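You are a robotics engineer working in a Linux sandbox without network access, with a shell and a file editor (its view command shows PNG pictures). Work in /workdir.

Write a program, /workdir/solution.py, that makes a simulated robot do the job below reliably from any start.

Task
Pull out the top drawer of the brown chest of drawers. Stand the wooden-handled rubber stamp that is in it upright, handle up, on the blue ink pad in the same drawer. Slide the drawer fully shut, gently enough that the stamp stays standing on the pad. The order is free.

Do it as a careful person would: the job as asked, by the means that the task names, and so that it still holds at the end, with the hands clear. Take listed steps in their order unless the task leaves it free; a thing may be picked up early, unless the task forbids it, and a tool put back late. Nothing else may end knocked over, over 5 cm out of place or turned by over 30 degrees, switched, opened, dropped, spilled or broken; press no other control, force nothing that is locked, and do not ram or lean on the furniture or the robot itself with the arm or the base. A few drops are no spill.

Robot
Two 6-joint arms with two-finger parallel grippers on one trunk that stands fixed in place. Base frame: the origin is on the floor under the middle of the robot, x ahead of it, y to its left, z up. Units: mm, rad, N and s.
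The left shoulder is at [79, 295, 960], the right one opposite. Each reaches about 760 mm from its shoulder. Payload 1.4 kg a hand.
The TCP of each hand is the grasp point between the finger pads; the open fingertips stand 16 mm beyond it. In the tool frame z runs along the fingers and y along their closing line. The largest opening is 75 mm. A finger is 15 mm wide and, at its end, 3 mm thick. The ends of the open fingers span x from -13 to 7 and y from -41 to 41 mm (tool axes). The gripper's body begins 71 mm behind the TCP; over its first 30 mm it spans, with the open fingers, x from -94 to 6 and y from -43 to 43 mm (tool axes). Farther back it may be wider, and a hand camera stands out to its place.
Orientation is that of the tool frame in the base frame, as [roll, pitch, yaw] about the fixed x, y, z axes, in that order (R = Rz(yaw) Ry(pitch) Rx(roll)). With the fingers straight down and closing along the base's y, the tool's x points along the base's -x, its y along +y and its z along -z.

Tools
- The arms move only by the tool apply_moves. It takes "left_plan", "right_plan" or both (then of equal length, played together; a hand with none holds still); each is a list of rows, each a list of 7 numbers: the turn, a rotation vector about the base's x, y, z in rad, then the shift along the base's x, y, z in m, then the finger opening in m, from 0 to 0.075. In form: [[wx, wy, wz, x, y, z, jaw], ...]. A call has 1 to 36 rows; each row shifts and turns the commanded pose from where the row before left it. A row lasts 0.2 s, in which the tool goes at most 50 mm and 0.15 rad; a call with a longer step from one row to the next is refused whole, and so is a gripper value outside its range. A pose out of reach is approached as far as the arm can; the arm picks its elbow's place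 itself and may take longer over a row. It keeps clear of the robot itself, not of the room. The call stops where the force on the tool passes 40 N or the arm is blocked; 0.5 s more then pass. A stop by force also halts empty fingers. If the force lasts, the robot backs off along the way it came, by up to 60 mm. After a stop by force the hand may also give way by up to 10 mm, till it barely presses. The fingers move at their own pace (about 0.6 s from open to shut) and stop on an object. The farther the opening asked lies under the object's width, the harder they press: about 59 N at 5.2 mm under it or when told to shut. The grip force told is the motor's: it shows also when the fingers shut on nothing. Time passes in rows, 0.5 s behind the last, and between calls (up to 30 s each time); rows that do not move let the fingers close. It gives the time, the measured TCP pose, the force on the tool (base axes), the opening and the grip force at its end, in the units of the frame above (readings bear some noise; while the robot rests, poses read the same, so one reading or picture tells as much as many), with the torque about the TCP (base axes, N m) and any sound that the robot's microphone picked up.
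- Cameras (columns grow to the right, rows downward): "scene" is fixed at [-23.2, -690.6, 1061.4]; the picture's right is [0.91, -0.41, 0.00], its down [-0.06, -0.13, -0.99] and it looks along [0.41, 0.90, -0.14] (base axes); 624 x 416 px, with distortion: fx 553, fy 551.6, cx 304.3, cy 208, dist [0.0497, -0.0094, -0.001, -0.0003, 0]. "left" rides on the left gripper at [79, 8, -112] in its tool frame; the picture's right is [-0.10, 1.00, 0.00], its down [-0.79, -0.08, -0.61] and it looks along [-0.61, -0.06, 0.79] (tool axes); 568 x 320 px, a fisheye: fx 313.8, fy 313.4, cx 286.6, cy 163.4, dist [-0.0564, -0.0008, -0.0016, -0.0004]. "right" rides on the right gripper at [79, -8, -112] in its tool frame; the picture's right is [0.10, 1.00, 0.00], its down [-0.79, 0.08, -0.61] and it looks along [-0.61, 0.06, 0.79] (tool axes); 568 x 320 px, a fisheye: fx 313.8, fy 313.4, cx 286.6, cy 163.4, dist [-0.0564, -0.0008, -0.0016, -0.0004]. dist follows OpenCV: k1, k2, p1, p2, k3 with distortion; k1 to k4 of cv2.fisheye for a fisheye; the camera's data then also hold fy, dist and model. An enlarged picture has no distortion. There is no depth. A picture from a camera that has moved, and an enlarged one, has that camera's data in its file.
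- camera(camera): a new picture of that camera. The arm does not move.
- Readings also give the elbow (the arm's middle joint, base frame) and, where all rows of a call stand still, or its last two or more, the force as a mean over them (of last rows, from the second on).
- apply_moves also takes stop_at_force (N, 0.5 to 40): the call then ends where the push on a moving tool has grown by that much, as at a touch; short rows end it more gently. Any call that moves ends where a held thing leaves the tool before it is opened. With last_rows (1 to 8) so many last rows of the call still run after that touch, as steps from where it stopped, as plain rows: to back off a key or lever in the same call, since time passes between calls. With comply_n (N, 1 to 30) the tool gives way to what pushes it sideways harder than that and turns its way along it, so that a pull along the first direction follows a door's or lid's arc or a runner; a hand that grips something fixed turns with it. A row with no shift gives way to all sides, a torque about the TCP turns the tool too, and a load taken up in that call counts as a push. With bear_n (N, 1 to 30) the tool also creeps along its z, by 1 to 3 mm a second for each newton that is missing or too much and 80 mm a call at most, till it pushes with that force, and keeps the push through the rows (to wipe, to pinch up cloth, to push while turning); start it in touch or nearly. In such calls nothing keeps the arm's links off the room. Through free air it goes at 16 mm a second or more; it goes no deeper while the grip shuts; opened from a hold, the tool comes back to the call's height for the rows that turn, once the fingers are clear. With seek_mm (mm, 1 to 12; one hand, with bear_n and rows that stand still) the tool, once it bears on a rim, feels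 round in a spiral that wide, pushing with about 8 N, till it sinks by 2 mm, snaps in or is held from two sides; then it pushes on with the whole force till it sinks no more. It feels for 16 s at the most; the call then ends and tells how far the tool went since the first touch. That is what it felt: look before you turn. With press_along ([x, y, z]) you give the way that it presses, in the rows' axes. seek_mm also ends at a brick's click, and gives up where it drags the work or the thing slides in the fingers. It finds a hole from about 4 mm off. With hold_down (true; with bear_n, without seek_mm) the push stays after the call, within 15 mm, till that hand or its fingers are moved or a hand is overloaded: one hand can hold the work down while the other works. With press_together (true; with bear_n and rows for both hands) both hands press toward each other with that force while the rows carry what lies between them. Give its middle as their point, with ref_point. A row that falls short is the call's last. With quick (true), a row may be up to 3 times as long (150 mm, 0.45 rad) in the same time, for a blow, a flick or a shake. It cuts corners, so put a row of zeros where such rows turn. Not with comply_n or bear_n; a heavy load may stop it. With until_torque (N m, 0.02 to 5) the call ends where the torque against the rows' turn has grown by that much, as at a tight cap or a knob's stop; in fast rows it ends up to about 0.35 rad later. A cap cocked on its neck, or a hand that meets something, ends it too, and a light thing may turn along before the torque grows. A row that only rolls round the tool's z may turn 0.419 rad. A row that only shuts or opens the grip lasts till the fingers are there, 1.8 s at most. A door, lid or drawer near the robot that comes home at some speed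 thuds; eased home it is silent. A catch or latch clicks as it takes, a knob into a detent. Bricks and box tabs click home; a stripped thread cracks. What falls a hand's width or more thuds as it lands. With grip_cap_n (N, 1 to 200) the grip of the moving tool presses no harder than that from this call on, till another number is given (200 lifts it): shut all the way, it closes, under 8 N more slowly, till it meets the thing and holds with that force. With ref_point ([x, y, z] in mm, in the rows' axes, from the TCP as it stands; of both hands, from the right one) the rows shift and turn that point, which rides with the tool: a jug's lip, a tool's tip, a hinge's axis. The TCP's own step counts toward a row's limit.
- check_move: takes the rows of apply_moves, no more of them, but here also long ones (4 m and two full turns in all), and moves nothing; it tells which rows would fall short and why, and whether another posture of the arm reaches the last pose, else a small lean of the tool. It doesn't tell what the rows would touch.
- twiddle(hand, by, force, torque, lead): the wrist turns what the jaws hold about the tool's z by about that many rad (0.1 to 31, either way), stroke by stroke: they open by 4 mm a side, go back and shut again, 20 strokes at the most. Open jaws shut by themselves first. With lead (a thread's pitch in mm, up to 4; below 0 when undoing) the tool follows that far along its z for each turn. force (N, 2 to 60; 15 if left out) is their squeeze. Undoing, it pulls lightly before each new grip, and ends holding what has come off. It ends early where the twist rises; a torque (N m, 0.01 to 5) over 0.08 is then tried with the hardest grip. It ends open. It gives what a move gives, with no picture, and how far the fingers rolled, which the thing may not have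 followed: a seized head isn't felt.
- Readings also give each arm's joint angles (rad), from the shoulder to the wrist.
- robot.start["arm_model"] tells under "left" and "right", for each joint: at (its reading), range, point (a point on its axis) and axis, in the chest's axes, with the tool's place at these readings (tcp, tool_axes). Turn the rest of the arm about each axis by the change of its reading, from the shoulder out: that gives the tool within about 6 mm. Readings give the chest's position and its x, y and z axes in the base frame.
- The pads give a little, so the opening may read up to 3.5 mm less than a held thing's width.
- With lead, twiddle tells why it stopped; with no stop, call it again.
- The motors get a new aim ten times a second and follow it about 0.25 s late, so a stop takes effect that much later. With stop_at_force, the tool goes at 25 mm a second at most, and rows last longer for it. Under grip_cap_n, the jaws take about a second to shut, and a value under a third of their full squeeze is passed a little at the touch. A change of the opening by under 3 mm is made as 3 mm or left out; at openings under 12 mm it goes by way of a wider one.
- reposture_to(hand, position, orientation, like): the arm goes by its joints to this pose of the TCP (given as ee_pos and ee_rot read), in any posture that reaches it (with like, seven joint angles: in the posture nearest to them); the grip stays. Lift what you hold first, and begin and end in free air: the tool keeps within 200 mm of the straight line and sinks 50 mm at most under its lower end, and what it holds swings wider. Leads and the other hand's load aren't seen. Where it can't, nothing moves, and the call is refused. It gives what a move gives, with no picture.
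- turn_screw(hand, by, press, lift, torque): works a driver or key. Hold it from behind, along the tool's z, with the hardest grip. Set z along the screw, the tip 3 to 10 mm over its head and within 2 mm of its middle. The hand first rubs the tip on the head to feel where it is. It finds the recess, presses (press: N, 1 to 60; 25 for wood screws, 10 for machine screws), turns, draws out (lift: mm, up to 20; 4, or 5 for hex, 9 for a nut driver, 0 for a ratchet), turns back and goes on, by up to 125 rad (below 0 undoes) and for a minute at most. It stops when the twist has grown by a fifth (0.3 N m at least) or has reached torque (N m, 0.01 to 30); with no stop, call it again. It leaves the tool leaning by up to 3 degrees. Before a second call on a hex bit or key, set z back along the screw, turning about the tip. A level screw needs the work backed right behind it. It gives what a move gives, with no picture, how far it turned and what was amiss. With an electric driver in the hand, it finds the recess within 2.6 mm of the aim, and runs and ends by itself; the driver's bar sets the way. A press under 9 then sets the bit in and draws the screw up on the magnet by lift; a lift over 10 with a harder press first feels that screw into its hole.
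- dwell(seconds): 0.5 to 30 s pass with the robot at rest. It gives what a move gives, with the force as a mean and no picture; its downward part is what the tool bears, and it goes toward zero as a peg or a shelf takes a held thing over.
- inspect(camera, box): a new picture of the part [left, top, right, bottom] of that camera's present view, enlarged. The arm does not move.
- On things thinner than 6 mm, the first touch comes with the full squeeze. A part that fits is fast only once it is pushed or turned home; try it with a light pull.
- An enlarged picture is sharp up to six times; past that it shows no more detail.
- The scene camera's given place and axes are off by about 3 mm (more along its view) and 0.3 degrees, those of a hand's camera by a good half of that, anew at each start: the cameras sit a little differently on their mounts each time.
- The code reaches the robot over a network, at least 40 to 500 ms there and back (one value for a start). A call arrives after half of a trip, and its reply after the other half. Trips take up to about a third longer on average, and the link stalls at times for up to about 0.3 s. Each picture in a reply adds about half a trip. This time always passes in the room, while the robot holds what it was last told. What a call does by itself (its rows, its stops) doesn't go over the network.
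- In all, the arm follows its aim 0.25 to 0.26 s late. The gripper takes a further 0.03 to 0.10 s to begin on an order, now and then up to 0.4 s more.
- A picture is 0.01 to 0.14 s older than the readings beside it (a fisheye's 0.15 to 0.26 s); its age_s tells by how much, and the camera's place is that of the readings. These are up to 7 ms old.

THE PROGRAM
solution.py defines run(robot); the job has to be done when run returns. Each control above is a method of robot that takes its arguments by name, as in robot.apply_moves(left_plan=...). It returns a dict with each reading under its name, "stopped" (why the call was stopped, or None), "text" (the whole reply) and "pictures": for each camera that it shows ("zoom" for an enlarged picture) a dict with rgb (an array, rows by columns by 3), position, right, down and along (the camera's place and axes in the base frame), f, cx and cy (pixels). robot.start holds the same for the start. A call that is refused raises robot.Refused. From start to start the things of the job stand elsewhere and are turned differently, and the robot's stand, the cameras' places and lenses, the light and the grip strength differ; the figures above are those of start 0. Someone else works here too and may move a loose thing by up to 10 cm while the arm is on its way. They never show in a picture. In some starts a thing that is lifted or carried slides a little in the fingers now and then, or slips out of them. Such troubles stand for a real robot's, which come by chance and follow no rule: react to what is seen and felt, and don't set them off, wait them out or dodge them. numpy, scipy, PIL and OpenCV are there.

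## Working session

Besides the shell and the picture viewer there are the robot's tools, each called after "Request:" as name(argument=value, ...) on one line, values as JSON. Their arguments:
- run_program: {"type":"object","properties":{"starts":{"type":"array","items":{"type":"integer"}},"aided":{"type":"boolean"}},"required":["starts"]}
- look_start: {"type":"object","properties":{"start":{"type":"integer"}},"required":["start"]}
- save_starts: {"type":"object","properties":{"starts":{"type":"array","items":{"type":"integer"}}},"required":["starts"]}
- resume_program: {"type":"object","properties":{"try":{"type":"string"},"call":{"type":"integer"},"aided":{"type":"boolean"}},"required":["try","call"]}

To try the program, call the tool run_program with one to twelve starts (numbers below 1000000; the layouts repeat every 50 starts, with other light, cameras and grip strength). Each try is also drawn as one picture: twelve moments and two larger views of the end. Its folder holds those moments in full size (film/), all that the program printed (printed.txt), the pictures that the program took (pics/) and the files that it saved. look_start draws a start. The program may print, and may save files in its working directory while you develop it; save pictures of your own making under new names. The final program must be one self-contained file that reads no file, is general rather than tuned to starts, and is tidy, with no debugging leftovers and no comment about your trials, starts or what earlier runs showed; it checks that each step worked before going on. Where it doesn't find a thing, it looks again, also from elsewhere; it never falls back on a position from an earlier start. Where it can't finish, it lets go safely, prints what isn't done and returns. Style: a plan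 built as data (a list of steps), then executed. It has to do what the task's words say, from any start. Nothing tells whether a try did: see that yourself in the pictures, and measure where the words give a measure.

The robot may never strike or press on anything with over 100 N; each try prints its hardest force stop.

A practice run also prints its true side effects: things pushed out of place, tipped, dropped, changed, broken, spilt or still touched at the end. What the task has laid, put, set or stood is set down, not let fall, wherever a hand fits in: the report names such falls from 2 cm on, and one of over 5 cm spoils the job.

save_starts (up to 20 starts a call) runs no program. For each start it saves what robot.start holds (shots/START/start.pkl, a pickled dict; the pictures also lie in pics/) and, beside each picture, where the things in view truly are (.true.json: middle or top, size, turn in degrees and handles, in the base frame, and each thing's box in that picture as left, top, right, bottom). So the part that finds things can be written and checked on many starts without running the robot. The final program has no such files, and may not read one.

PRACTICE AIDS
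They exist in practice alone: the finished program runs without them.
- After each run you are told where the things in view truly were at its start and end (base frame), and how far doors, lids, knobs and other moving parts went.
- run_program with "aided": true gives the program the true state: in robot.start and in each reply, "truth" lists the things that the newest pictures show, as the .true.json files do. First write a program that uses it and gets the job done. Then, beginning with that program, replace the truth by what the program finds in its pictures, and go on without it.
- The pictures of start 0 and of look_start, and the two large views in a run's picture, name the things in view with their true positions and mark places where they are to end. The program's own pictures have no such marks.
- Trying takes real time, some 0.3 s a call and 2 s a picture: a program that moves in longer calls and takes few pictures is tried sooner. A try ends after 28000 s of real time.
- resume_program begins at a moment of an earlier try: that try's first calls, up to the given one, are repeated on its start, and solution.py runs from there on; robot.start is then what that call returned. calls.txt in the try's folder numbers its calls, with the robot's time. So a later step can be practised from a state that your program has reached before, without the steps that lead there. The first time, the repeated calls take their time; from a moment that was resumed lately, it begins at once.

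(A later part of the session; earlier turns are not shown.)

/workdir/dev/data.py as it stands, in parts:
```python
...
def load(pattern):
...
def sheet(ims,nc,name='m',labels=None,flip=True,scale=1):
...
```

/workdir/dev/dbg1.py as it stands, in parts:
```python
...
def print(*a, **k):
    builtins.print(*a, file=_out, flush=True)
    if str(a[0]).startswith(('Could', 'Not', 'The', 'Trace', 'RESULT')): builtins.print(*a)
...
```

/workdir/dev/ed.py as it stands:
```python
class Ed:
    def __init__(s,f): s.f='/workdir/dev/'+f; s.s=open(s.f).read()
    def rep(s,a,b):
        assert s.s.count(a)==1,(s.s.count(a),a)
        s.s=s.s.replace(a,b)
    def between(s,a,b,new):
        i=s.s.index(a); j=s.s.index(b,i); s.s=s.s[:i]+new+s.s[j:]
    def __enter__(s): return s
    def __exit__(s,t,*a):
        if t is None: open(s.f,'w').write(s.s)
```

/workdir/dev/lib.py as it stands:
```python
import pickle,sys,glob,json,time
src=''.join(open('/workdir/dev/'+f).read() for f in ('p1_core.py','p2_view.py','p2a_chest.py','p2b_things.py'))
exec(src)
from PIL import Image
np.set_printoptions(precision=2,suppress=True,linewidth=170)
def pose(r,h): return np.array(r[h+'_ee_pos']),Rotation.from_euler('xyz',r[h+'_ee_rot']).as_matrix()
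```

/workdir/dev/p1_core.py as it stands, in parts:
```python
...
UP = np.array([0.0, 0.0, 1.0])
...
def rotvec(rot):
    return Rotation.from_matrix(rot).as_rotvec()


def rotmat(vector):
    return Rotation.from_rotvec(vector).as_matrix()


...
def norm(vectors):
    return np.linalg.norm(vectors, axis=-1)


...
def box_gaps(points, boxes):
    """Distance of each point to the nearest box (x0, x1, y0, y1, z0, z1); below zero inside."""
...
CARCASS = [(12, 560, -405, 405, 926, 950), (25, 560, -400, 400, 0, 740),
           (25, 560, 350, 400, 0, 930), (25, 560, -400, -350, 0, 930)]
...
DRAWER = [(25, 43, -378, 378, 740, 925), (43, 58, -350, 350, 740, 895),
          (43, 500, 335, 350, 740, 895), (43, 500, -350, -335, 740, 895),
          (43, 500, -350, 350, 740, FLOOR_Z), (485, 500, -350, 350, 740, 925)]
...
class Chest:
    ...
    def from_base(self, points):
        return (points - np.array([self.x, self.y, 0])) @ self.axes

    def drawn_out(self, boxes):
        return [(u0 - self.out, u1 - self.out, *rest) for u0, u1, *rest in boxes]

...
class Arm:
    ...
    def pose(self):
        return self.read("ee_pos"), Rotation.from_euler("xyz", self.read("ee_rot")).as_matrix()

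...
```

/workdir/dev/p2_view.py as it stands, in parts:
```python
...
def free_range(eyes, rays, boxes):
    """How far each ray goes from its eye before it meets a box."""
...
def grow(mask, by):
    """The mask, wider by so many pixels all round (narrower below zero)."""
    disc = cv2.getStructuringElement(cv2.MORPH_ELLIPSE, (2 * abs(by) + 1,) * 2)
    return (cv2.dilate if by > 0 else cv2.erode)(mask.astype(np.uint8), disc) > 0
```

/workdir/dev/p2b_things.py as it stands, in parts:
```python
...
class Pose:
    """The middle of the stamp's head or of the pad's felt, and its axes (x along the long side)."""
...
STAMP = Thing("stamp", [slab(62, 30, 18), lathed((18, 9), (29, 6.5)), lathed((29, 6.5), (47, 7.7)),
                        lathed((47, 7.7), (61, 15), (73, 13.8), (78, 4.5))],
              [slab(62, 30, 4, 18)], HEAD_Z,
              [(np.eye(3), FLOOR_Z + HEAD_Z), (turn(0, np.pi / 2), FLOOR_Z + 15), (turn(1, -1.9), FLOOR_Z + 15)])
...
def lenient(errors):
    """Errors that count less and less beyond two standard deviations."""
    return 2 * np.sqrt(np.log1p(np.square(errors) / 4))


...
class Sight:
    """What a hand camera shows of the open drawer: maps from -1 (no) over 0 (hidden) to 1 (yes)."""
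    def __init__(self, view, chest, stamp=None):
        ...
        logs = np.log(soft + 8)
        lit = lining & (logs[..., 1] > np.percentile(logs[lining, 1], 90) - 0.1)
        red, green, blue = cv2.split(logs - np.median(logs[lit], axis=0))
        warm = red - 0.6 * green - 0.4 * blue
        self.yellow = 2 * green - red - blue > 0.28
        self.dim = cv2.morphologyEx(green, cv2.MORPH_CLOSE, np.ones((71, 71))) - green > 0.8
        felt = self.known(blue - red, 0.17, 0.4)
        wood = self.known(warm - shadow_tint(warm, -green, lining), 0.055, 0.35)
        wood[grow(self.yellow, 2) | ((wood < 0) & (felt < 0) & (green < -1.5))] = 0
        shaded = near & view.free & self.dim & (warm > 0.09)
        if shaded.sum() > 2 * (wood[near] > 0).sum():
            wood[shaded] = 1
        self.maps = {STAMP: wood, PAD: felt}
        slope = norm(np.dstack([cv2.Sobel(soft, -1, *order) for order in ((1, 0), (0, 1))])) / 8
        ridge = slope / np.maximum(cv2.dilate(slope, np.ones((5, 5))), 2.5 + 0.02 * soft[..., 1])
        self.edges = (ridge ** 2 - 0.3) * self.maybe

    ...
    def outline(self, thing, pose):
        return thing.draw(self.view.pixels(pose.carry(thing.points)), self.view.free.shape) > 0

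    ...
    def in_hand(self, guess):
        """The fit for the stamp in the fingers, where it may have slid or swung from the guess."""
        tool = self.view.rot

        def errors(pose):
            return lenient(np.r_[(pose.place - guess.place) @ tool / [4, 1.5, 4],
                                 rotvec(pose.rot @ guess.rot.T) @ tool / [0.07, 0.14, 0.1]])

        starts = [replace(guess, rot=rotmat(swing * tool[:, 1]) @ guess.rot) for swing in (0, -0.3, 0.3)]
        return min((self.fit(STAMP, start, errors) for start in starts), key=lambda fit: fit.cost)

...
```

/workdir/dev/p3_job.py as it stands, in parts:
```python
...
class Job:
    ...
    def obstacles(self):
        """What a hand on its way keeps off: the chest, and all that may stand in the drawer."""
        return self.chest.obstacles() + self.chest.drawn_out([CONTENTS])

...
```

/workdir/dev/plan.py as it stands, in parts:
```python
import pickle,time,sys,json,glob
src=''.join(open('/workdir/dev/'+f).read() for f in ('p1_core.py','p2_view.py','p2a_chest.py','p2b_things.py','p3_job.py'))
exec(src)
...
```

```bash
cd /workdir/dev; cat > t39.py <<'E'
from data import *
D=[d for d in load('024_start78') if d['id'].split(':')[1] in ('95','97','99','101')]
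ims=[];lab=[]
for d in D:
    e=d['e']; g=Pose(*e['stamp']); s=Sight(d['view'],d['chest'],g); f=s.in_hand(g)
    im=d['view'].rgb.copy()
    for p,c in ((g,(0,255,0)),(f.pose,(255,0,0))):
        o=s.outline(STAMP,p); im[o&~grow(o,-1)]=c
    ims+= [im,((s.maps[STAMP]+1)*127).astype(np.uint8)]; lab+=[d['id'],'']
    print(d['id'],f.match,f.shown,f.oddity,f.cost,(f.pose.place-g.place)@d['view'].rot)
sheet(ims,2,'m',lab)
E
python t39.py
```

```text
024_78:95 0.9543060780043555 0.9161343572812747 0.3364961796293199 -121.64162137660965 [-1.98  0.31  1.39]
024_78:97 0.9670546458867627 0.9022067446075122 0.03363472745806802 -123.98268186047667 [-0.16 -0.3   0.31]
024_78:99 0.8568997388574279 0.7626303702994929 10.74317031353834 -118.81979605559484 [ 25.05   1.58 -26.86]
024_78:101 0.8936204062151986 0.8364286931334128 1.2940761177897255 -95.55435455177845 [-2.91 -0.29  3.69]
```

View /workdir/pics/m.png

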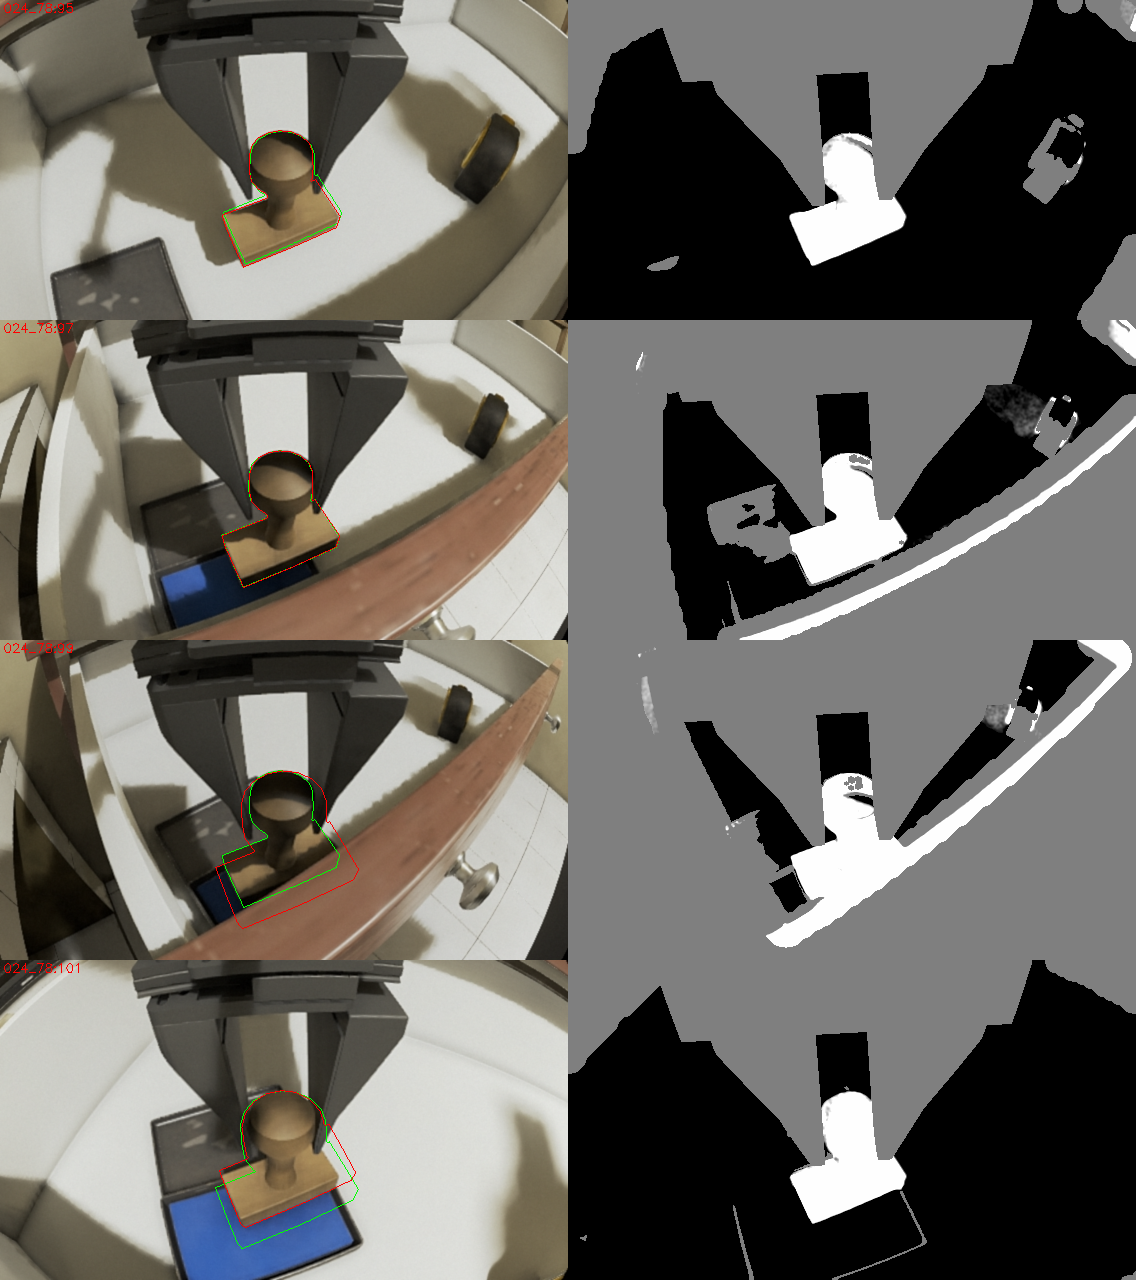

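```bash
cd /workdir/dev; cat > t40.py <<'E'
from data import *
import collections
D=load('02[0-4]_start*')+load('01[5-9]_start*')
print(len(D))
res=collections.defaultdict(lambda:[[],[]])
for d in D[::2]:
    v,ch=d['view'],d['chest']
    h,w=v.free.shape
    grid=np.stack(np.meshgrid(np.arange(1.5,w,4),np.arange(1.5,h,4)),-1)
    eye,rays=ch.from_base(v.place),v.rays(grid)@ch.axes
    rg=free_range(eye,rays,ch.obstacles()); hit=eye+rays*rg[...,None]
    front=box_gaps(hit,ch.drawn_out([DRAWER[0]])+[CARCASS[0]])<1
    front=grow(cv2.resize(front.astype(np.uint8),(w,h))>0,-12)&v.free
    s=Sight(v,ch)
    if s.sure.sum()<2000: continue
    logs=np.log(cv2.GaussianBlur(v.rgb.astype(np.float32),(0,0),1)+8)
    lit=s.sure&(logs[...,1]>np.percentile(logs[s.sure,1],90)-0.1)
    r,g,b=cv2.split(logs-np.median(logs[lit],axis=0))
    hue=(g-b)/np.maximum(r-b,0.05)
    k=d['id'].split(':')[0]
    warm=r-0.6*g-0.4*b
    m=front&(warm>0.12)
    if m.sum()>300: res[k][0]+=list(hue[m][::20])
    if 'size stamp' in d['truth'] and d['e']['stamp'] and ('see_stamp' in d['tag'] or 'held' in d['tag']):
        gp=Pose(*d['e']['stamp']); o=grow(s.outline(STAMP,gp),5)&grow(s.maps[STAMP]>0.9,-2)&s.sure
        res[k][1]+=list(hue[o][::3])
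for k,(a,b) in res.items():
    print(k, np.percentile(a,[5,50,90,98]) if a else '', np.percentile(b,[1,5,50,95]) if b else '')
E
python t40.py; grep -h '^held' ../runs/0[12]*/out.txt | awk '{gsub(/[][]/," "); if ($4*$4+$6*$6>16) print}' | head -60
```

```text
709
020_1 [0.38 0.47 0.73 0.74] [0.58 0.59 0.62 0.68]
020_18 [0.37 0.43 0.52 0.56] 
020_25 [0.36 0.39 0.44 0.46] [0.6  0.61 0.63 0.69]
020_26 [0.31 0.45 0.53 0.69] 
020_27 [0.35 0.43 0.64 0.74] [0.6  0.61 0.65 0.7 ]
020_28 [0.37 0.44 0.49 0.53] [0.56 0.58 0.64 0.68]
020_29 [0.41 0.47 0.53 0.65] [0.59 0.61 0.65 0.71]
020_3 [0.37 0.43 0.51 0.53] [0.64 0.64 0.66 0.68]
020_4 [0.42 0.57 0.77 0.78] [0.59 0.61 0.64 0.73]
020_5 [0.38 0.49 0.56 0.73] 
020_6 [0.45 0.54 0.64 0.73] [0.62 0.63 0.68 0.74]
022_1 [0.38 0.45 0.73 0.74] [0.59 0.6  0.64 0.72]
022_21 [0.35 0.45 0.5  0.6 ] [0.61 0.62 0.67 0.7 ]
022_24 [0.36 0.43 0.77 0.78] [0.6  0.61 0.65 0.7 ]
022_26 [0.36 0.43 0.53 0.76] 
022_27 [0.35 0.41 0.5  0.62] [0.6  0.62 0.64 0.7 ]
022_4 [0.45 0.53 0.76 0.78] [0.62 0.63 0.65 0.74]
023_11 [0.38 0.43 0.48 0.53] 
023_20 [0.34 0.41 0.52 0.56] [0.57 0.59 0.63 0.69]
023_8 [0.42 0.49 0.56 0.68] [0.59 0.61 0.66 0.72]
024_50 [0.42 0.7  0.74 0.77] [0.58 0.61 0.66 0.7 ]
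024_52 [0.4  0.49 0.59 0.65] [0.6  0.61 0.66 0.71]
024_53 [0.38 0.43 0.59 0.63] [0.56 0.59 0.63 0.69]
024_57 [0.41 0.54 0.7  0.72] [0.61 0.62 0.67 0.71]
024_59 [0.34 0.41 0.5  0.54] [0.57 0.58 0.64 0.71]
024_67 [0.44 0.52 0.71 0.73] [0.57 0.61 0.64 0.7 ]
024_73 [0.39 0.47 0.58 0.62] [0.58 0.59 0.62 0.68]
024_78 [0.4  0.46 0.53 0.57] [0.61 0.62 0.66 0.7 ]
016_15 [0.37 0.46 0.52 0.57] 
016_17 [0.37 0.43 0.5  0.55] 
016_19 [0.35 0.44 0.54 0.61] 
016_20 [0.4  0.5  0.54 0.56] 
016_21 [0.35 0.45 0.52 0.56] 
016_22 [0.39 0.44 0.54 0.56] 
016_23 [0.36 0.46 0.58 0.63] 
016_24 [0.36 0.41 0.53 0.58] 
016_51 [0.34 0.39 0.49 0.55] 
016_53 [0.4  0.61 0.66 0.66] 
016_60 [0.38 0.47 0.56 0.6 ] 
016_63 [0.4  0.54 0.6  0.63] 
019_0 [0.37 0.52 0.67 0.7 ] [0.56 0.57 0.65 0.69]
019_17 [0.41 0.59 0.71 0.74] 
019_2 [0.39 0.49 0.6  0.65] [0.67 0.67 0.67 0.68]
019_22 [0.4  0.46 0.51 0.66] [0.59 0.6  0.64 0.7 ]
held 0.97 0.86  -5.6 -1.1 -4.5   0.2 3.1 0.1 
held 0.93 0.8   5.4 -0.1  0.5   -0.4 -5.5  0.5 
held 0.91 0.81   3.4 -1.1 -3.3   -1.2 -1.4 -0.  
held 0.92 0.85   8.6 -2.7  7.4   -2.9  0.9  3.  
held 0.98 0.94   5.3  0.5 -1.4   -0.6 -1.  -2.3 
held 0.98 0.93  -6.3  0.1  4.4   -3.4  1.9 -1.1 
held 0.92 0.86   9.8  2.2 15.2   4.3 0.3 1.2 
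held 0.88 0.92   0.7  1.1 -8.6   -0.2  5.4 -0.6 
held 0.96 0.86  4.6 0.5 0.8    0.8 -4.4 -0.7 
held 0.88 0.9    3.2   0.4 -10.6   -4.9  0.2 -1.  
held 0.94 0.95  -0.5 -0.5 -5.8    2.6 -1.9 -0.7 
held 0.86 0.76   25.    1.6 -26.9    2.8 -5.1  1.9 
held 0.89 0.84  -2.9 -0.3  3.7    1.4 -9.3  0.  
```

```bash
cd /workdir/dev; python - <<'E'
from ed import Ed
with Ed('p2b_things.py') as e:
    e.rep("""        wood[grow(self.yellow, 2) | ((wood < 0) & (felt < 0) & (green < -1.5))] = 0
""","""        reddish = (wood > 0) & (green - blue < 0.54 * (red - blue))
        wood[grow(self.yellow, 2) | reddish | ((wood < 0) & (felt < 0) & (green < -1.5))] = 0
""")
    e.rep("""        shaded = near & view.free & self.dim & (warm > 0.09)
""","""        shaded = near & view.free & self.dim & (warm > 0.09) & ~reddish
""")
E
cat > t39.py <<'E'
from data import *
D=[d for d in load('02[0-4]_start*')+load('019_start*') if 'see_held' in d['tag']]
print(len(D))
ims=[];lab=[]
for d in D:
    e=d['e']; g=Pose(*e['stamp']); s=Sight(d['view'],d['chest'],g); f=s.in_hand(g)
    v=d['view']; dl=(f.pose.place-g.place)@v.rot
    if norm(dl)<5 and f.match>0.85: continue
    im=v.rgb.copy()
    for p,c in ((g,(0,255,0)),(f.pose,(255,0,0))):
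        o=s.outline(STAMP,p); im[o&~grow(o,-1)]=c
    ims+= [im[20:280,150:420]]; lab+=[d['id']]
    t=d['truth'].get('size stamp',{})
    print(d['id'],round(f.match,2),round(f.shown,2),round(f.oddity,1),'d',dl,'abs',(f.pose.place-v.tcp)@v.rot,'down',-UP@v.rot,'w',d['jaw'],'truth',(np.array(t.get('centre',[0,0,0]))+27*UP-v.tcp)@v.rot,t.get('tilt'))
sheet(ims,5,'m',lab)
E
python t39.py
```

```text
80
022_1:84 0.92 0.85 4.4 d [ 8.61 -2.7   7.44] abs [ 5.61 -2.7   9.44] down [0.63 0.01 0.77] w 28.1 truth [8.46 1.43 8.17] 3
022_21:59 0.98 0.94 0.9 d [ 5.34  0.49 -1.41] abs [2.34 0.49 0.59] down [ 0.5  -0.    0.87] w 28.3 truth [ 9.62 -0.7   0.69] 3
022_26:66 0.98 0.93 1.9 d [-6.35  0.15  4.44] abs [-9.35  0.15  6.44] down [0.01 0.26 0.96] w 29.2 truth [-4.48  0.83 -2.89] 1
022_27:69 0.92 0.86 6.3 d [ 9.11  2.36 15.91] abs [ 6.11  2.36 17.91] down [0.77 0.01 0.64] w 26.9 truth [14.25 -5.36 26.22] 3
024_67:62 0.88 0.92 0.9 d [ 0.56  0.69 -5.16] abs [-2.36  1.65 -2.85] down [ 0.92 -0.03  0.39] w 28.4 truth [-2.23 -0.38  0.35] 4
024_73:57 0.94 0.95 1.2 d [-0.83 -0.2  -5.67] abs [-3.83 -0.2  -3.67] down [ 0.64 -0.21  0.74] w 29.2 truth [-4.87 -0.91  1.65] 1
019_2:67 0.97 0.86 1.7 d [-5.58 -1.11 -4.54] abs [-8.58 -1.11 -4.54] down [-0.   -0.02  1.  ] w 28.5 truth [-7.3  -1.21 -5.33] 1
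```

View /workdir/pics/m.png

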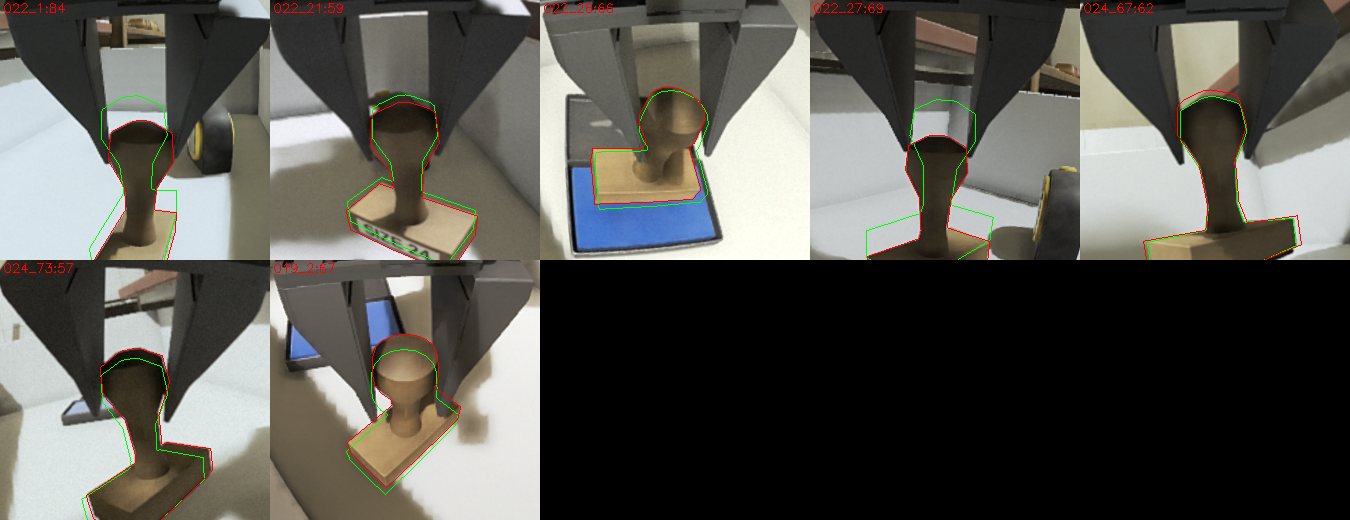

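```bash
cd /workdir/dev; python - <<'E'
from ed import Ed
with Ed('p2b_things.py') as e:
    e.between('''        """The fit for the stamp in the fingers''','''        starts = [replace(guess, rot=rotmat(swing''','''        """The fit for the stamp in the fingers, where it may have slid down or swung from the guess."""
        tool = self.view.rot

        def errors(pose):
            shift, spin = pose.place - guess.place, rotvec(pose.rot @ guess.rot.T)
            slid = min(shift[2], 0)
            return np.r_[(shift - slid * UP) / 3, shift @ tool[:, 1] / 2,
                         lenient(np.r_[slid / 5, spin @ tool / [0.07, 0.14, 0.1]])]

''')
    e.rep('''        starts = [replace(guess, rot=rotmat(swing * tool[:, 1]) @ guess.rot) for swing in (0, -0.3, 0.3)]
''','''        starts = [Pose(guess.place - slid * UP, rotmat(swing * tool[:, 1]) @ guess.rot)
                  for slid, swing in ((0, 0), (12, 0), (0, -0.3), (0, 0.3))]
''')
E
python t39.py; cd ..; grep -n -B14 -A22 'Could not' runs/024_start59/out.txt | cut -c1-200; grep -n -B12 -A8 'Could not' runs/024_start73/out.txt | cut -c1-200
```

```text
80
022_1:84 0.92 0.85 3.4 d [ 8.66 -2.57  7.62] abs [ 5.66 -2.57  9.62] down [0.63 0.01 0.77] w 28.1 truth [8.46 1.43 8.17] 3
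022_21:59 0.98 0.95 1.5 d [ 5.06  0.65 -0.91] abs [2.06 0.65 1.09] down [ 0.5  -0.    0.87] w 28.3 truth [ 9.62 -0.7   0.69] 3
022_26:66 0.97 0.92 1.6 d [-4.42  0.27  2.97] abs [-7.42  0.27  4.97] down [0.01 0.26 0.96] w 29.2 truth [-4.48  0.83 -2.89] 1
022_27:69 0.91 0.84 3.9 d [11.41  1.85 12.2 ] abs [ 8.41  1.85 14.2 ] down [0.77 0.01 0.64] w 26.9 truth [14.25 -5.36 26.22] 3
024_73:57 0.94 0.95 2.2 d [-0.52 -0.71 -5.45] abs [-3.52 -0.71 -3.45] down [ 0.64 -0.21  0.74] w 29.2 truth [-4.87 -0.91  1.65] 1
019_2:67 0.97 0.86 3.3 d [-6.15 -0.99 -4.1 ] abs [-9.15 -0.99 -4.1 ] down [-0.   -0.02  1.  ] w 28.5 truth [-7.3  -1.21 -5.33] 1
131-  97 t=265 l trace/travel/come_near n=24 at [398.2 -64.  849.5] off [-1.2  2.3  1.6] F [-0.1  0.9  1.7] w 0.0  
132-  98 t=268 l trace/glide/take_drawer n=10 at [460.7 -68.4 830. ] off [-1.1 -0.5  0. ] F [-1.7  2.8  2.5] w 0.0  
133-  99 t=271 l slide/move_drawer/shut_drawer n=12 at [505.3 -64.8 834.4] off [43.5  3.1  4.4] F [-16.2   6.4   2.7] w 0.0  
134-  100 t=274 l slide/move_drawer/shut_drawer n=9 at [551.9 -64.4 834.9] off [90.1  3.5  4.9] F [-17.3   5.8   1.9] w 0.0  
135-  101 t=276 l slide/move_drawer/shut_drawer n=9 at [601.5 -64.2 835.5] off [139.7   3.7   5.5] F [-19.2   6.4   0.9] w 0.0  
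136-  102 t=278 l slide/move_drawer/shut_drawer n=3 at [619.2 -64.1 835.7] off [157.4   3.8   5.7] F [-18.6   5.9   2.3] w 0.0  
137-  103 t=280 l slide/ease_home/move_drawer n=4 at [620.8 -63.8 836. ] off [159.    4.1   6. ] F [-18.3   5.    2. ] w 0.0  
138-  104 t=281 l slide/ease_home/move_drawer n=3 at [623.5 -63.4 836.1] off [161.7   4.5   6.1] F [-18.9   4.1   1.6] w 0.0  
139-  105 t=283 l slide/ease_home/move_drawer n=3 at [627.6 -63.4 836.5] off [165.8   4.5   6.5] F [-18.5   4.1   0.2] w 0.0  
140-  106 t=284 l slide/ease_home/move_drawer n=3 at [632.2 -62.9 836.4] off [170.4   5.    6.4] F [-18.9   3.8   1. ] w 0.0  
141-  107 t=286 l slide/ease_home/move_drawer n=3 at [638.2 -62.8 836.2] off [176.4   5.1   6.2] F [-21.4   6.7   1. ] w 0.0  
142-  108 t=287 l slide/ease_home/move_drawer n=3 at [644.8 -62.9 836.6] off [183.    5.    6.6] F [-18.1   5.1   0.2] w 0.0  
143-  109 t=288 l slide/ease_home/move_drawer n=3 at [646.2 -62.1 830.3] off [184.4   5.8   0.3] F [ 1.4 -1.6 -0.2] w 0.0 stopped in row 3 (left hand): the force on the tool passed its limit at 40 N (
144-  110 reposture_to command/slide/ease_home/move_drawer/shut_drawer [('top ches', -0.0, ''), ('size sta', [814.0, 287.0, 822.0], 0), ('ink pad', [805.0, 249.0, 777.0], 0)]
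145:Could not slide the drawer shut: the left arm was stopped (stopped in row 3 (left hand): the force on the tool passed its limit at 40 N (the readings are from after the stop); the commanded pose i
146-  111 t=291 l relax/let_go/run n=1 at [645.1 -62.8 829.9] off [-0.   0.   0.1] F [ 0.5 -1.3 -0.1] w 0.0  
147-  112 t=292 l grip/release/let_go n=2 at [645.1 -62.8 829.9] off [-0.  0. -0.] F [ 1.  -1.1  0.1] w 0.0  
148-  113 t=294 l trace/glide/release n=6 at [605.8 -60.2 834.9] off [-1.   1.9 -6.5] F [ 4.3 -3.5 -2.2] w 0.0  
149-  114 t=301 l trace/park/withdraw n=26 at [ 227.2  300.8 1066.7] off [ 1.6  0.8 -1.9] F [ 0.9 -0.5  1. ] w 0.0  
150-STEP slide the drawer shut
151-hold face left [  9. 120. 830.] [ 1.  -0.  -0.3] 0.0
152-  115 t=307 l trace/travel/come_near n=20 at [586.4 110.7 848. ] off [-0.7  1.8  0.1] F [-0.1  0.4  3.6] w 0.0  
153-  116 t=310 l trace/glide/take_drawer n=10 at [645.3 106.9 833.4] off [-4.2 -0.4  3.4] F [-13.4   3.    4.8] w 0.0  
154-  117 t=313 l slide/ease_home/move_drawer n=10 at [646.7 108.  834.9] off [-2.8  0.7  4.9] F [-19.1   1.5   3.8] w 0.0  
155-  118 t=315 l relax/move_drawer/shut_drawer n=5 at [644.9 106.9 834.2] off [-4.6 -0.4  4.2] F [ 1.1 -1.4  0.4] w 0.0  
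156-  119 t=316 l grip/release/move_drawer n=2 at [644.9 106.9 834.1] off [ 0.  -0.  -0.1] F [ 0.7 -1.   0.2] w 0.0  
157-  120 t=318 l trace/glide/release n=6 at [606.2 109.9 840.7] off [-0.3  2.5 -4.6] F [1.3 1.2 0.3] w 0.0  
158-STATE [634.3 -12.3  -1.5   0. ] False
159-STEP take the hands clear
160-  121 t=324 l trace/park/withdraw n=24 at [ 226.4  300.8 1069.4] off [0.8 0.8 0.8] F [-0.8 -0.9 -3. ] w 0.0  
161-STATE [634.3 -12.3  -1.5   0. ] False
162-The stamp stands on the ink pad and the drawer is shut.
30-  25 t=71 r slide/move_drawer/open_drawer n=6 at [ 352.9 -135.6  891. ] off [-92.1   3.3  -1. ] F [19.9  0.1  0.5] w 30.0  
31-  26 t=72 r slide/move_drawer/open_drawer n=3 at [ 350.9 -135.2  891. ] off [-94.1   3.7  -1. ] F [18.  -1.7  1.5] w 30.0  
32-  27 t=74 r slide/move_drawer/open_drawer n=3 at [ 349.6 -135.3  890.7] off [-95.4   3.6  -1.3] F [18.8 -0.7  0.4] w 29.8  
33-  28 t=76 r slide/move_drawer/open_drawer n=3 at [ 348.9 -135.4  890.5] off [-96.1   3.5  -1.5] F [16.7 -2.1 -0.3] w 29.8  
34-  29 t=77 r slide/move_drawer/open_drawer n=3 at [ 346.1 -135.3  890.4] off [-98.9   3.6  -1.6] F [17.3 -1.   1.2] w 29.8  
35-  30 t=79 r slide/ease_out/move_drawer n=4 at [ 344.3 -134.9  890.5] off [-100.7    4.    -1.5] F [15.4 -1.7 -0.7] w 29.8  
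36-  31 t=80 r slide/ease_out/move_drawer n=4 at [ 342.8 -134.8  890.2] off [-102.2    4.1   -1.8] F [14.9 -1.  -0.6] w 30.0  
37-  32 t=82 r slide/ease_out/move_drawer n=4 at [ 336.3 -135.7  888.9] off [-108.7    3.2   -3.1] F [16.5 -2.3 -0.7] w 30.0  
38-  33 t=84 r slide/ease_out/move_drawer n=4 at [ 325.4 -135.8  888.9] off [-119.6    3.1   -3.1] F [15.5  0.  -0.1] w 30.2  
39-  34 t=85 r slide/ease_out/move_drawer n=4 at [ 320.3 -135.2  889.3] off [-124.7    3.7   -2.7] F [24.2 -0.5  0.2] w 30.0  
40-  35 t=87 r slide/ease_out/move_drawer n=4 at [ 331.  -136.4  891.2] off [-114.     2.5   -0.8] F [ 2.9 -0.4  2.3] w 30.0 stopped in row 4 (right hand): the arm was blocked (hand on something outsi
41-  36 reposture_to command/slide/ease_out/move_drawer/open_drawer [('top ches', 343.0, '')]
42:Could not pull out the top drawer: the right arm was stopped (stopped in row 4 (right hand): the arm was blocked (hand on something outside); the commanded pose is now the measured one).
43-  37 t=89 r relax/let_go/run n=1 at [ 331.3 -137.2  891.5] off [-0.1 -0.  -0. ] F [-0.7 -0.4  0.4] w 29.8  
44-  38 t=91 r grip/release/let_go n=2 at [ 331.1 -136.9  891.6] off [-0.2  0.3  0.1] F [ 0.8 -0.5 -0.1] w 75.0  
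45-  39 t=94 r trace/glide/release n=9 at [ 327.9 -161.3  957.9] off [-0.7  0.3 -1.3] F [-0.7  0.5 -2.3] w 75.0  
46-  40 t=98 r trace/park/withdraw n=16 at [ 225.  -299.3 1069.7] off [-0.6  0.7  1.1] F [1.4 0.8 2.3] w 75.0  
47-STEP pull out the top drawer
48-STATE [ 638.5 -100.6   -0.5  344. ] False
49-STEP find the stamp and the ink pad
50-  41 t=101 l trace/travel/face n=11 at [440.6 175.8 988.6] off [ 0.1  0.8 -2.4] F [-3.5  2.1 -1.7] w 75.0  
```

```bash
cd /workdir; sed -n 142,143p runs/024_start59/out.txt; for f in runs/024_*/out.txt runs/022_*/out.txt; do echo $f; grep -B0 'ease_home' $f | tail -4 | sed 's/slide.ease_home.move_drawer//' | cut -c1-150; done; echo; sed -n 14,31p runs/024_start73/out.txt | cut -c1-170
```

```text
  108 t=287 l slide/ease_home/move_drawer n=3 at [644.8 -62.9 836.6] off [183.    5.    6.6] F [-18.1   5.1   0.2] w 0.0  
  109 t=288 l slide/ease_home/move_drawer n=3 at [646.2 -62.1 830.3] off [184.4   5.8   0.3] F [ 1.4 -1.6 -0.2] w 0.0 stopped in row 3 (left hand): the force on the tool passed its limit at 40 N (the readings are from after the stop); the commanded pose is now the measured one [('heard', 'click')]
runs/024_start50/out.txt
  101 t=246 r  n=3 at [585.9 117.5 834.6] off [142.7  -5.3   4.6] F [-17.   -3.6  -0.5] w 0.0  
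  102 t=248 r  n=3 at [592.7 117.3 834.7] off [149.5  -5.5   4.7] F [-18.4  -3.6   0.1] w 0.0  
  103 t=249 r  n=3 at [599.7 117.2 834.9] off [156.5  -5.6   4.9] F [-17.1  -3.4   0. ] w 0.0  [('heard', 'click')]
  104 t=250 r  n=3 at [601.1 117.  834.6] off [157.9  -5.8   4.6] F [-24.5  -8.    1.8] w 0.0  
runs/024_start52/out.txt
  103 t=243 r  n=3 at [632.9  57.1 837.6] off [184.7  -7.4   7.6] F [-18.7  -3.3   0.8] w 0.0  
  104 t=245 r  n=3 at [639.2  56.8 838.1] off [191.   -7.7   8.1] F [-17.3  -1.8   0.9] w 0.0  
  105 t=246 r  n=3 at [642.   56.9 837.6] off [193.8  -7.6   7.6] F [-24.   -4.8   2.3] w 0.0  [('heard', 'click')]
  106 t=247 r  n=3 at [642.6  56.4 837.6] off [194.4  -8.1   7.6] F [-27.4  -6.3   3.1] w 0.0  
runs/024_start53/out.txt
  118 t=287 l  n=3 at [ 575.5 -106.6  835.8] off [118.4   3.5   5.8] F [-14.2  -1.5  -0.4] w 0.0  
  119 t=288 l  n=3 at [ 580.2 -106.   836.1] off [123.1   4.1   6.1] F [-18.4   2.8   0.4] w 0.0  
  120 t=289 l  n=3 at [ 586.1 -105.9  836. ] off [129.    4.2   6. ] F [-18.6   2.5   1.5] w 0.0  [('heard', 'click')]
  121 t=290 l  n=3 at [ 587.5 -105.6  835.9] off [130.4   4.5   5.9] F [-24.5   5.3   0.7] w 0.0  
runs/024_start57/out.txt
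  105 t=252 l  n=4 at [ 578.5 -110.1  835.3] off [123.6   6.    5.3] F [-18.2   3.6   0.9] w 0.0  
  106 t=253 l  n=3 at [ 584.5 -109.7  835.6] off [129.6   6.4   5.6] F [-16.6   2.7   0.5] w 0.0  
  107 t=254 l  n=3 at [ 591.4 -109.8  835.9] off [136.5   6.3   5.9] F [-16.5   3.4  -0.5] w 0.0  [('heard', 'click')]
  108 t=256 l  n=3 at [ 592.4 -109.7  835.6] off [137.5   6.4   5.6] F [-23.2   6.9   2. ] w 0.0  
runs/024_start59/out.txt
  109 t=288 l  n=3 at [646.2 -62.1 830.3] off [184.4   5.8   0.3] F [ 1.4 -1.6 -0.2] w 0.0 stopped in row 3 (left hand): the force on the tool passed 
  110 reposture_to command//shut_drawer [('top ches', -0.0, ''), ('size sta', [814.0, 287.0, 822.0], 0), ('ink pad', [805.0, 249.0, 777.0], 0)]
--
  117 t=313 l  n=10 at [646.7 108.  834.9] off [-2.8  0.7  4.9] F [-19.1   1.5   3.8] w 0.0  
runs/024_start67/out.txt
  98 t=233 l  n=3 at [634.3 -20.2 835.1] off [172.6   6.    5.1] F [-17.6   2.5   1. ] w 0.0  
  99 t=235 l  n=3 at [639.4 -20.2 835.4] off [177.7   6.    5.4] F [-20.8   5.8   1.5] w 0.0  
  100 t=236 l  n=3 at [641.9 -20.  835.4] off [180.2   6.2   5.4] F [-22.7   5.7   3.6] w 0.0  [('heard', 'click')]
  101 t=238 l  n=3 at [642.3 -19.7 835.6] off [180.6   6.5   5.6] F [-23.1   3.3   3.2] w 0.0  
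runs/024_start73/out.txt
  96 t=250 r  n=3 at [ 630.2 -161.2  835.8] off [179.   -2.3   5.8] F [-19.   -0.5  -0.3] w 0.0  
  97 t=251 r  n=3 at [ 634.  -161.5  836. ] off [182.8  -2.6   6. ] F [-19.9   0.2  -0.3] w 0.0  
  98 t=253 r  n=3 at [ 638.8 -161.3  836.2] off [187.6  -2.4   6.2] F [-16.9  -0.3  -1.2] w 0.0  [('heard', 'click')]
  99 t=254 r  n=3 at [ 640.4 -161.6  835.8] off [189.2  -2.7   5.8] F [-25.8  -1.1   0.8] w 0.0  
runs/024_start78/out.txt
  192 t=391 r  n=3 at [588.4  15.  838.2] off [135.1  -5.4   8.2] F [-17.9  -2.3   0.6] w 0.0  
  193 t=392 r  n=3 at [594.   14.6 838.1] off [140.7  -5.8   8.1] F [-18.5  -2.9   1.8] w 0.0  
  194 t=394 r  n=3 at [599.6  14.8 838.1] off [146.3  -5.6   8.1] F [-18.2  -1.9  -0.3] w 0.0  [('heard', 'click')]
  195 t=395 r  n=3 at [601.2  14.7 838.1] off [147.9  -5.7   8.1] F [-25.   -5.6   2.3] w 0.0  
runs/022_start1/out.txt
  120 t=267 r  n=3 at [640.  -51.7 833.9] off [187.4  -3.6   3.9] F [-17.8  -0.7   0.5] w 0.0  
  121 t=269 r  n=3 at [644.9 -51.9 834.3] off [192.3  -3.8   4.3] F [-16.4  -1.4  -1. ] w 0.0  
  122 t=270 r  n=3 at [648.3 -51.9 834.2] off [195.7  -3.8   4.2] F [-22.2  -2.2   0.3] w 0.0  [('heard', 'click')]
  123 t=271 r  n=3 at [648.7 -52.1 834.1] off [196.1  -4.    4.1] F [-28.9  -4.1   1.8] w 0.0  
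runs/022_start21/out.txt
  95 t=243 l  n=3 at [ 581.8 -107.1  833.7] off [128.7   6.7   3.7] F [-19.    2.5   0.7] w 0.0  
  96 t=244 l  n=3 at [ 590.3 -107.   834.4] off [137.2   6.8   4.4] F [-19.2   2.7  -0.2] w 0.0  
  97 t=246 l  n=3 at [ 596.  -106.8  834.3] off [142.9   7.    4.3] F [-22.8   5.7   1.4] w 0.0  [('heard', 'click')]
  98 t=247 l  n=3 at [ 596.5 -106.7  833.9] off [143.4   7.1   3.9] F [-28.7   7.8   2.7] w 0.0  
runs/022_start24/out.txt
  93 t=218 l  n=3 at [ 536.5 -154.   835. ] off [103.3   5.1   5. ] F [-17.1   3.3  -0.1] w 0.0  
  94 t=220 l  n=3 at [ 544.9 -154.1  835. ] off [111.7   5.    5. ] F [-15.6   1.5  -0.9] w 0.0  
  95 t=221 l  n=3 at [ 553.6 -154.2  834.9] off [120.4   4.9   4.9] F [-17.    4.1   0.5] w 0.0  [('heard', 'click')]
  96 t=222 l  n=3 at [ 554.2 -154.5  834.8] off [121.    4.6   4.8] F [-28.   13.5   3.8] w 0.0  
runs/022_start26/out.txt
  98 t=223 r  n=4 at [634.9  63.1 834.3] off [177.6  -6.4   4.3] F [-20.7  -4.4   1. ] w 0.0  
  99 t=224 r  n=3 at [640.4  62.7 834.4] off [183.1  -6.8   4.4] F [-17.7  -2.2   0.6] w 0.0  
  100 t=225 r  n=3 at [646.7  62.7 834.7] off [189.4  -6.8   4.7] F [-20.   -3.8   0.3] w 0.0  [('heard', 'click')]
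  101 t=226 r  n=3 at [647.5  62.4 834.6] off [190.2  -7.1   4.6] F [-25.8  -6.4   1.8] w 0.0  
runs/022_start27/out.txt
  133 t=321 l  n=4 at [575.1 -57.8 834.7] off [114.2   2.7   4.7] F [-16.9   3.1   1.7] w 0.0  
  134 t=322 l  n=3 at [578.8 -57.6 834.8] off [117.9   2.9   4.8] F [-16.6   2.5   1.3] w 0.0  
  135 t=323 l  n=3 at [583.5 -57.6 835. ] off [122.6   2.9   5. ] F [-16.3   3.2   1.1] w 0.0  [('heard', 'click')]
  136 t=324 l  n=3 at [584.8 -57.2 835. ] off [123.9   3.3   5. ] F [-20.1   5.2   2.2] w 0.0  
runs/022_start4/out.txt
  76 t=175 r  n=3 at [ 675.5 -500.   834. ] off [ 232.9 -233.7    4. ] F [-14.6  10.3   0.3] w 0.0  
  77 t=176 r  n=3 at [ 678.4 -502.8  833.9] off [ 235.8 -236.5    3.9] F [-15.3  10.   -0.5] w 0.0  
  78 t=178 r  n=3 at [ 681.6 -506.   833.7] off [ 239.  -239.7    3.7] F [-14.5  11.4   1. ] w 0.0  [('heard', 'click')]
  79 t=179 r  n=3 at [ 681.8 -506.4  833.6] off [ 239.2 -240.1    3.6] F [-24.8  14.2   3.7] w 0.0  

  10 t=26 l slide/move_drawer/open_drawer n=13 at [598.3  99.3 829.8] off [-44.   -0.5   0.4] F [15.7 -3.5 -0.3] w 34.0  
  11 t=28 l slide/move_drawer/open_drawer n=9 at [551.3  98.8 829.2] off [-91.   -1.   -0.2] F [17.5 -4.   0.7] w 34.0  
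  12 t=31 l slide/move_drawer/open_drawer n=9 at [503.1  99.5 827.6] off [-139.2   -0.3   -1.8] F [15.9 -2.6  0.7] w 34.0  
  13 t=33 l slide/move_drawer/open_drawer n=8 at [453.1 100.  826.8] off [-189.2    0.2   -2.6] F [16.3 -3.3  0.1] w 34.0  
  14 t=36 l slide/move_drawer/open_drawer n=6 at [403.3 100.1 826.7] off [-239.     0.3   -2.7] F [15.3 -0.9 -0.1] w 34.0  
  15 t=37 l relax/move_drawer/open_drawer n=4 at [406.   99.3 828.9] off [-236.3   -0.5   -0.5] F [ 3.4 -1.4 -0.3] w 34.0  
  16 t=39 l grip/release/move_drawer n=2 at [404.8 100.  827.7] off [-1.2  0.7 -1.2] F [ 1.4 -1.1 -0.4] w 75.0  
  17 t=41 l trace/glide/release n=7 at [356.3 103.7 841.7] off [-0.6  1.9 -0.1] F [ 2.  -1.  -2.2] w 75.0  
hold rim right [ 41.5 -40.  892. ] [ 0.   0.3 -0.9] 343.0
  18 t=51 l trace/park/travel n=36 at [ 255.8  298.  1071.6] off [30.2 -2.   3. ] F [ 1.2 -0.7  1.2] w 75.0  
  19 t=52 l trace/park/travel n=2 at [ 224.5  299.2 1069.1] off [-1.1 -0.8  0.5] F [-0.4 -2.1 -2.8] w 75.0  
  20 t=57 r trace/travel/come_near n=19 at [ 443.8 -171.3  982.1] off [-0.9  0.7 -1.1] F [-6.  -1.6 -1.7] w 75.0  
  21 t=60 r trace/glide/take_drawer n=13 at [ 444.7 -138.2  892.2] off [-0.3  0.7  0.2] F [ 2.3 -0.4  2.1] w 75.0  
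  22 t=62 r grip/take_drawer/move_drawer n=2 at [ 440.7 -139.4  890.8] off [-4.3 -0.5 -1.2] F [-5.1 -2.5  2.8] w 30.7  
  23 t=66 r slide/move_drawer/open_drawer n=16 at [ 405.8 -136.5  891.2] off [-39.2   2.4  -0.8] F [16.8  0.5  1.7] w 30.2  
  24 t=69 r slide/move_drawer/open_drawer n=9 at [ 371.2 -135.9  891. ] off [-73.8   3.   -1. ] F [16.6 -0.4  0.7] w 30.2  
  25 t=71 r slide/move_drawer/open_drawer n=6 at [ 352.9 -135.6  891. ] off [-92.1   3.3  -1. ] F [19.9  0.1  0.5] w 30.0  
  26 t=72 r slide/move_drawer/open_drawer n=3 at [ 350.9 -135.2  891. ] off [-94.1   3.7  -1. ] F [18.  -1.7  1.5] w 30.0  
```

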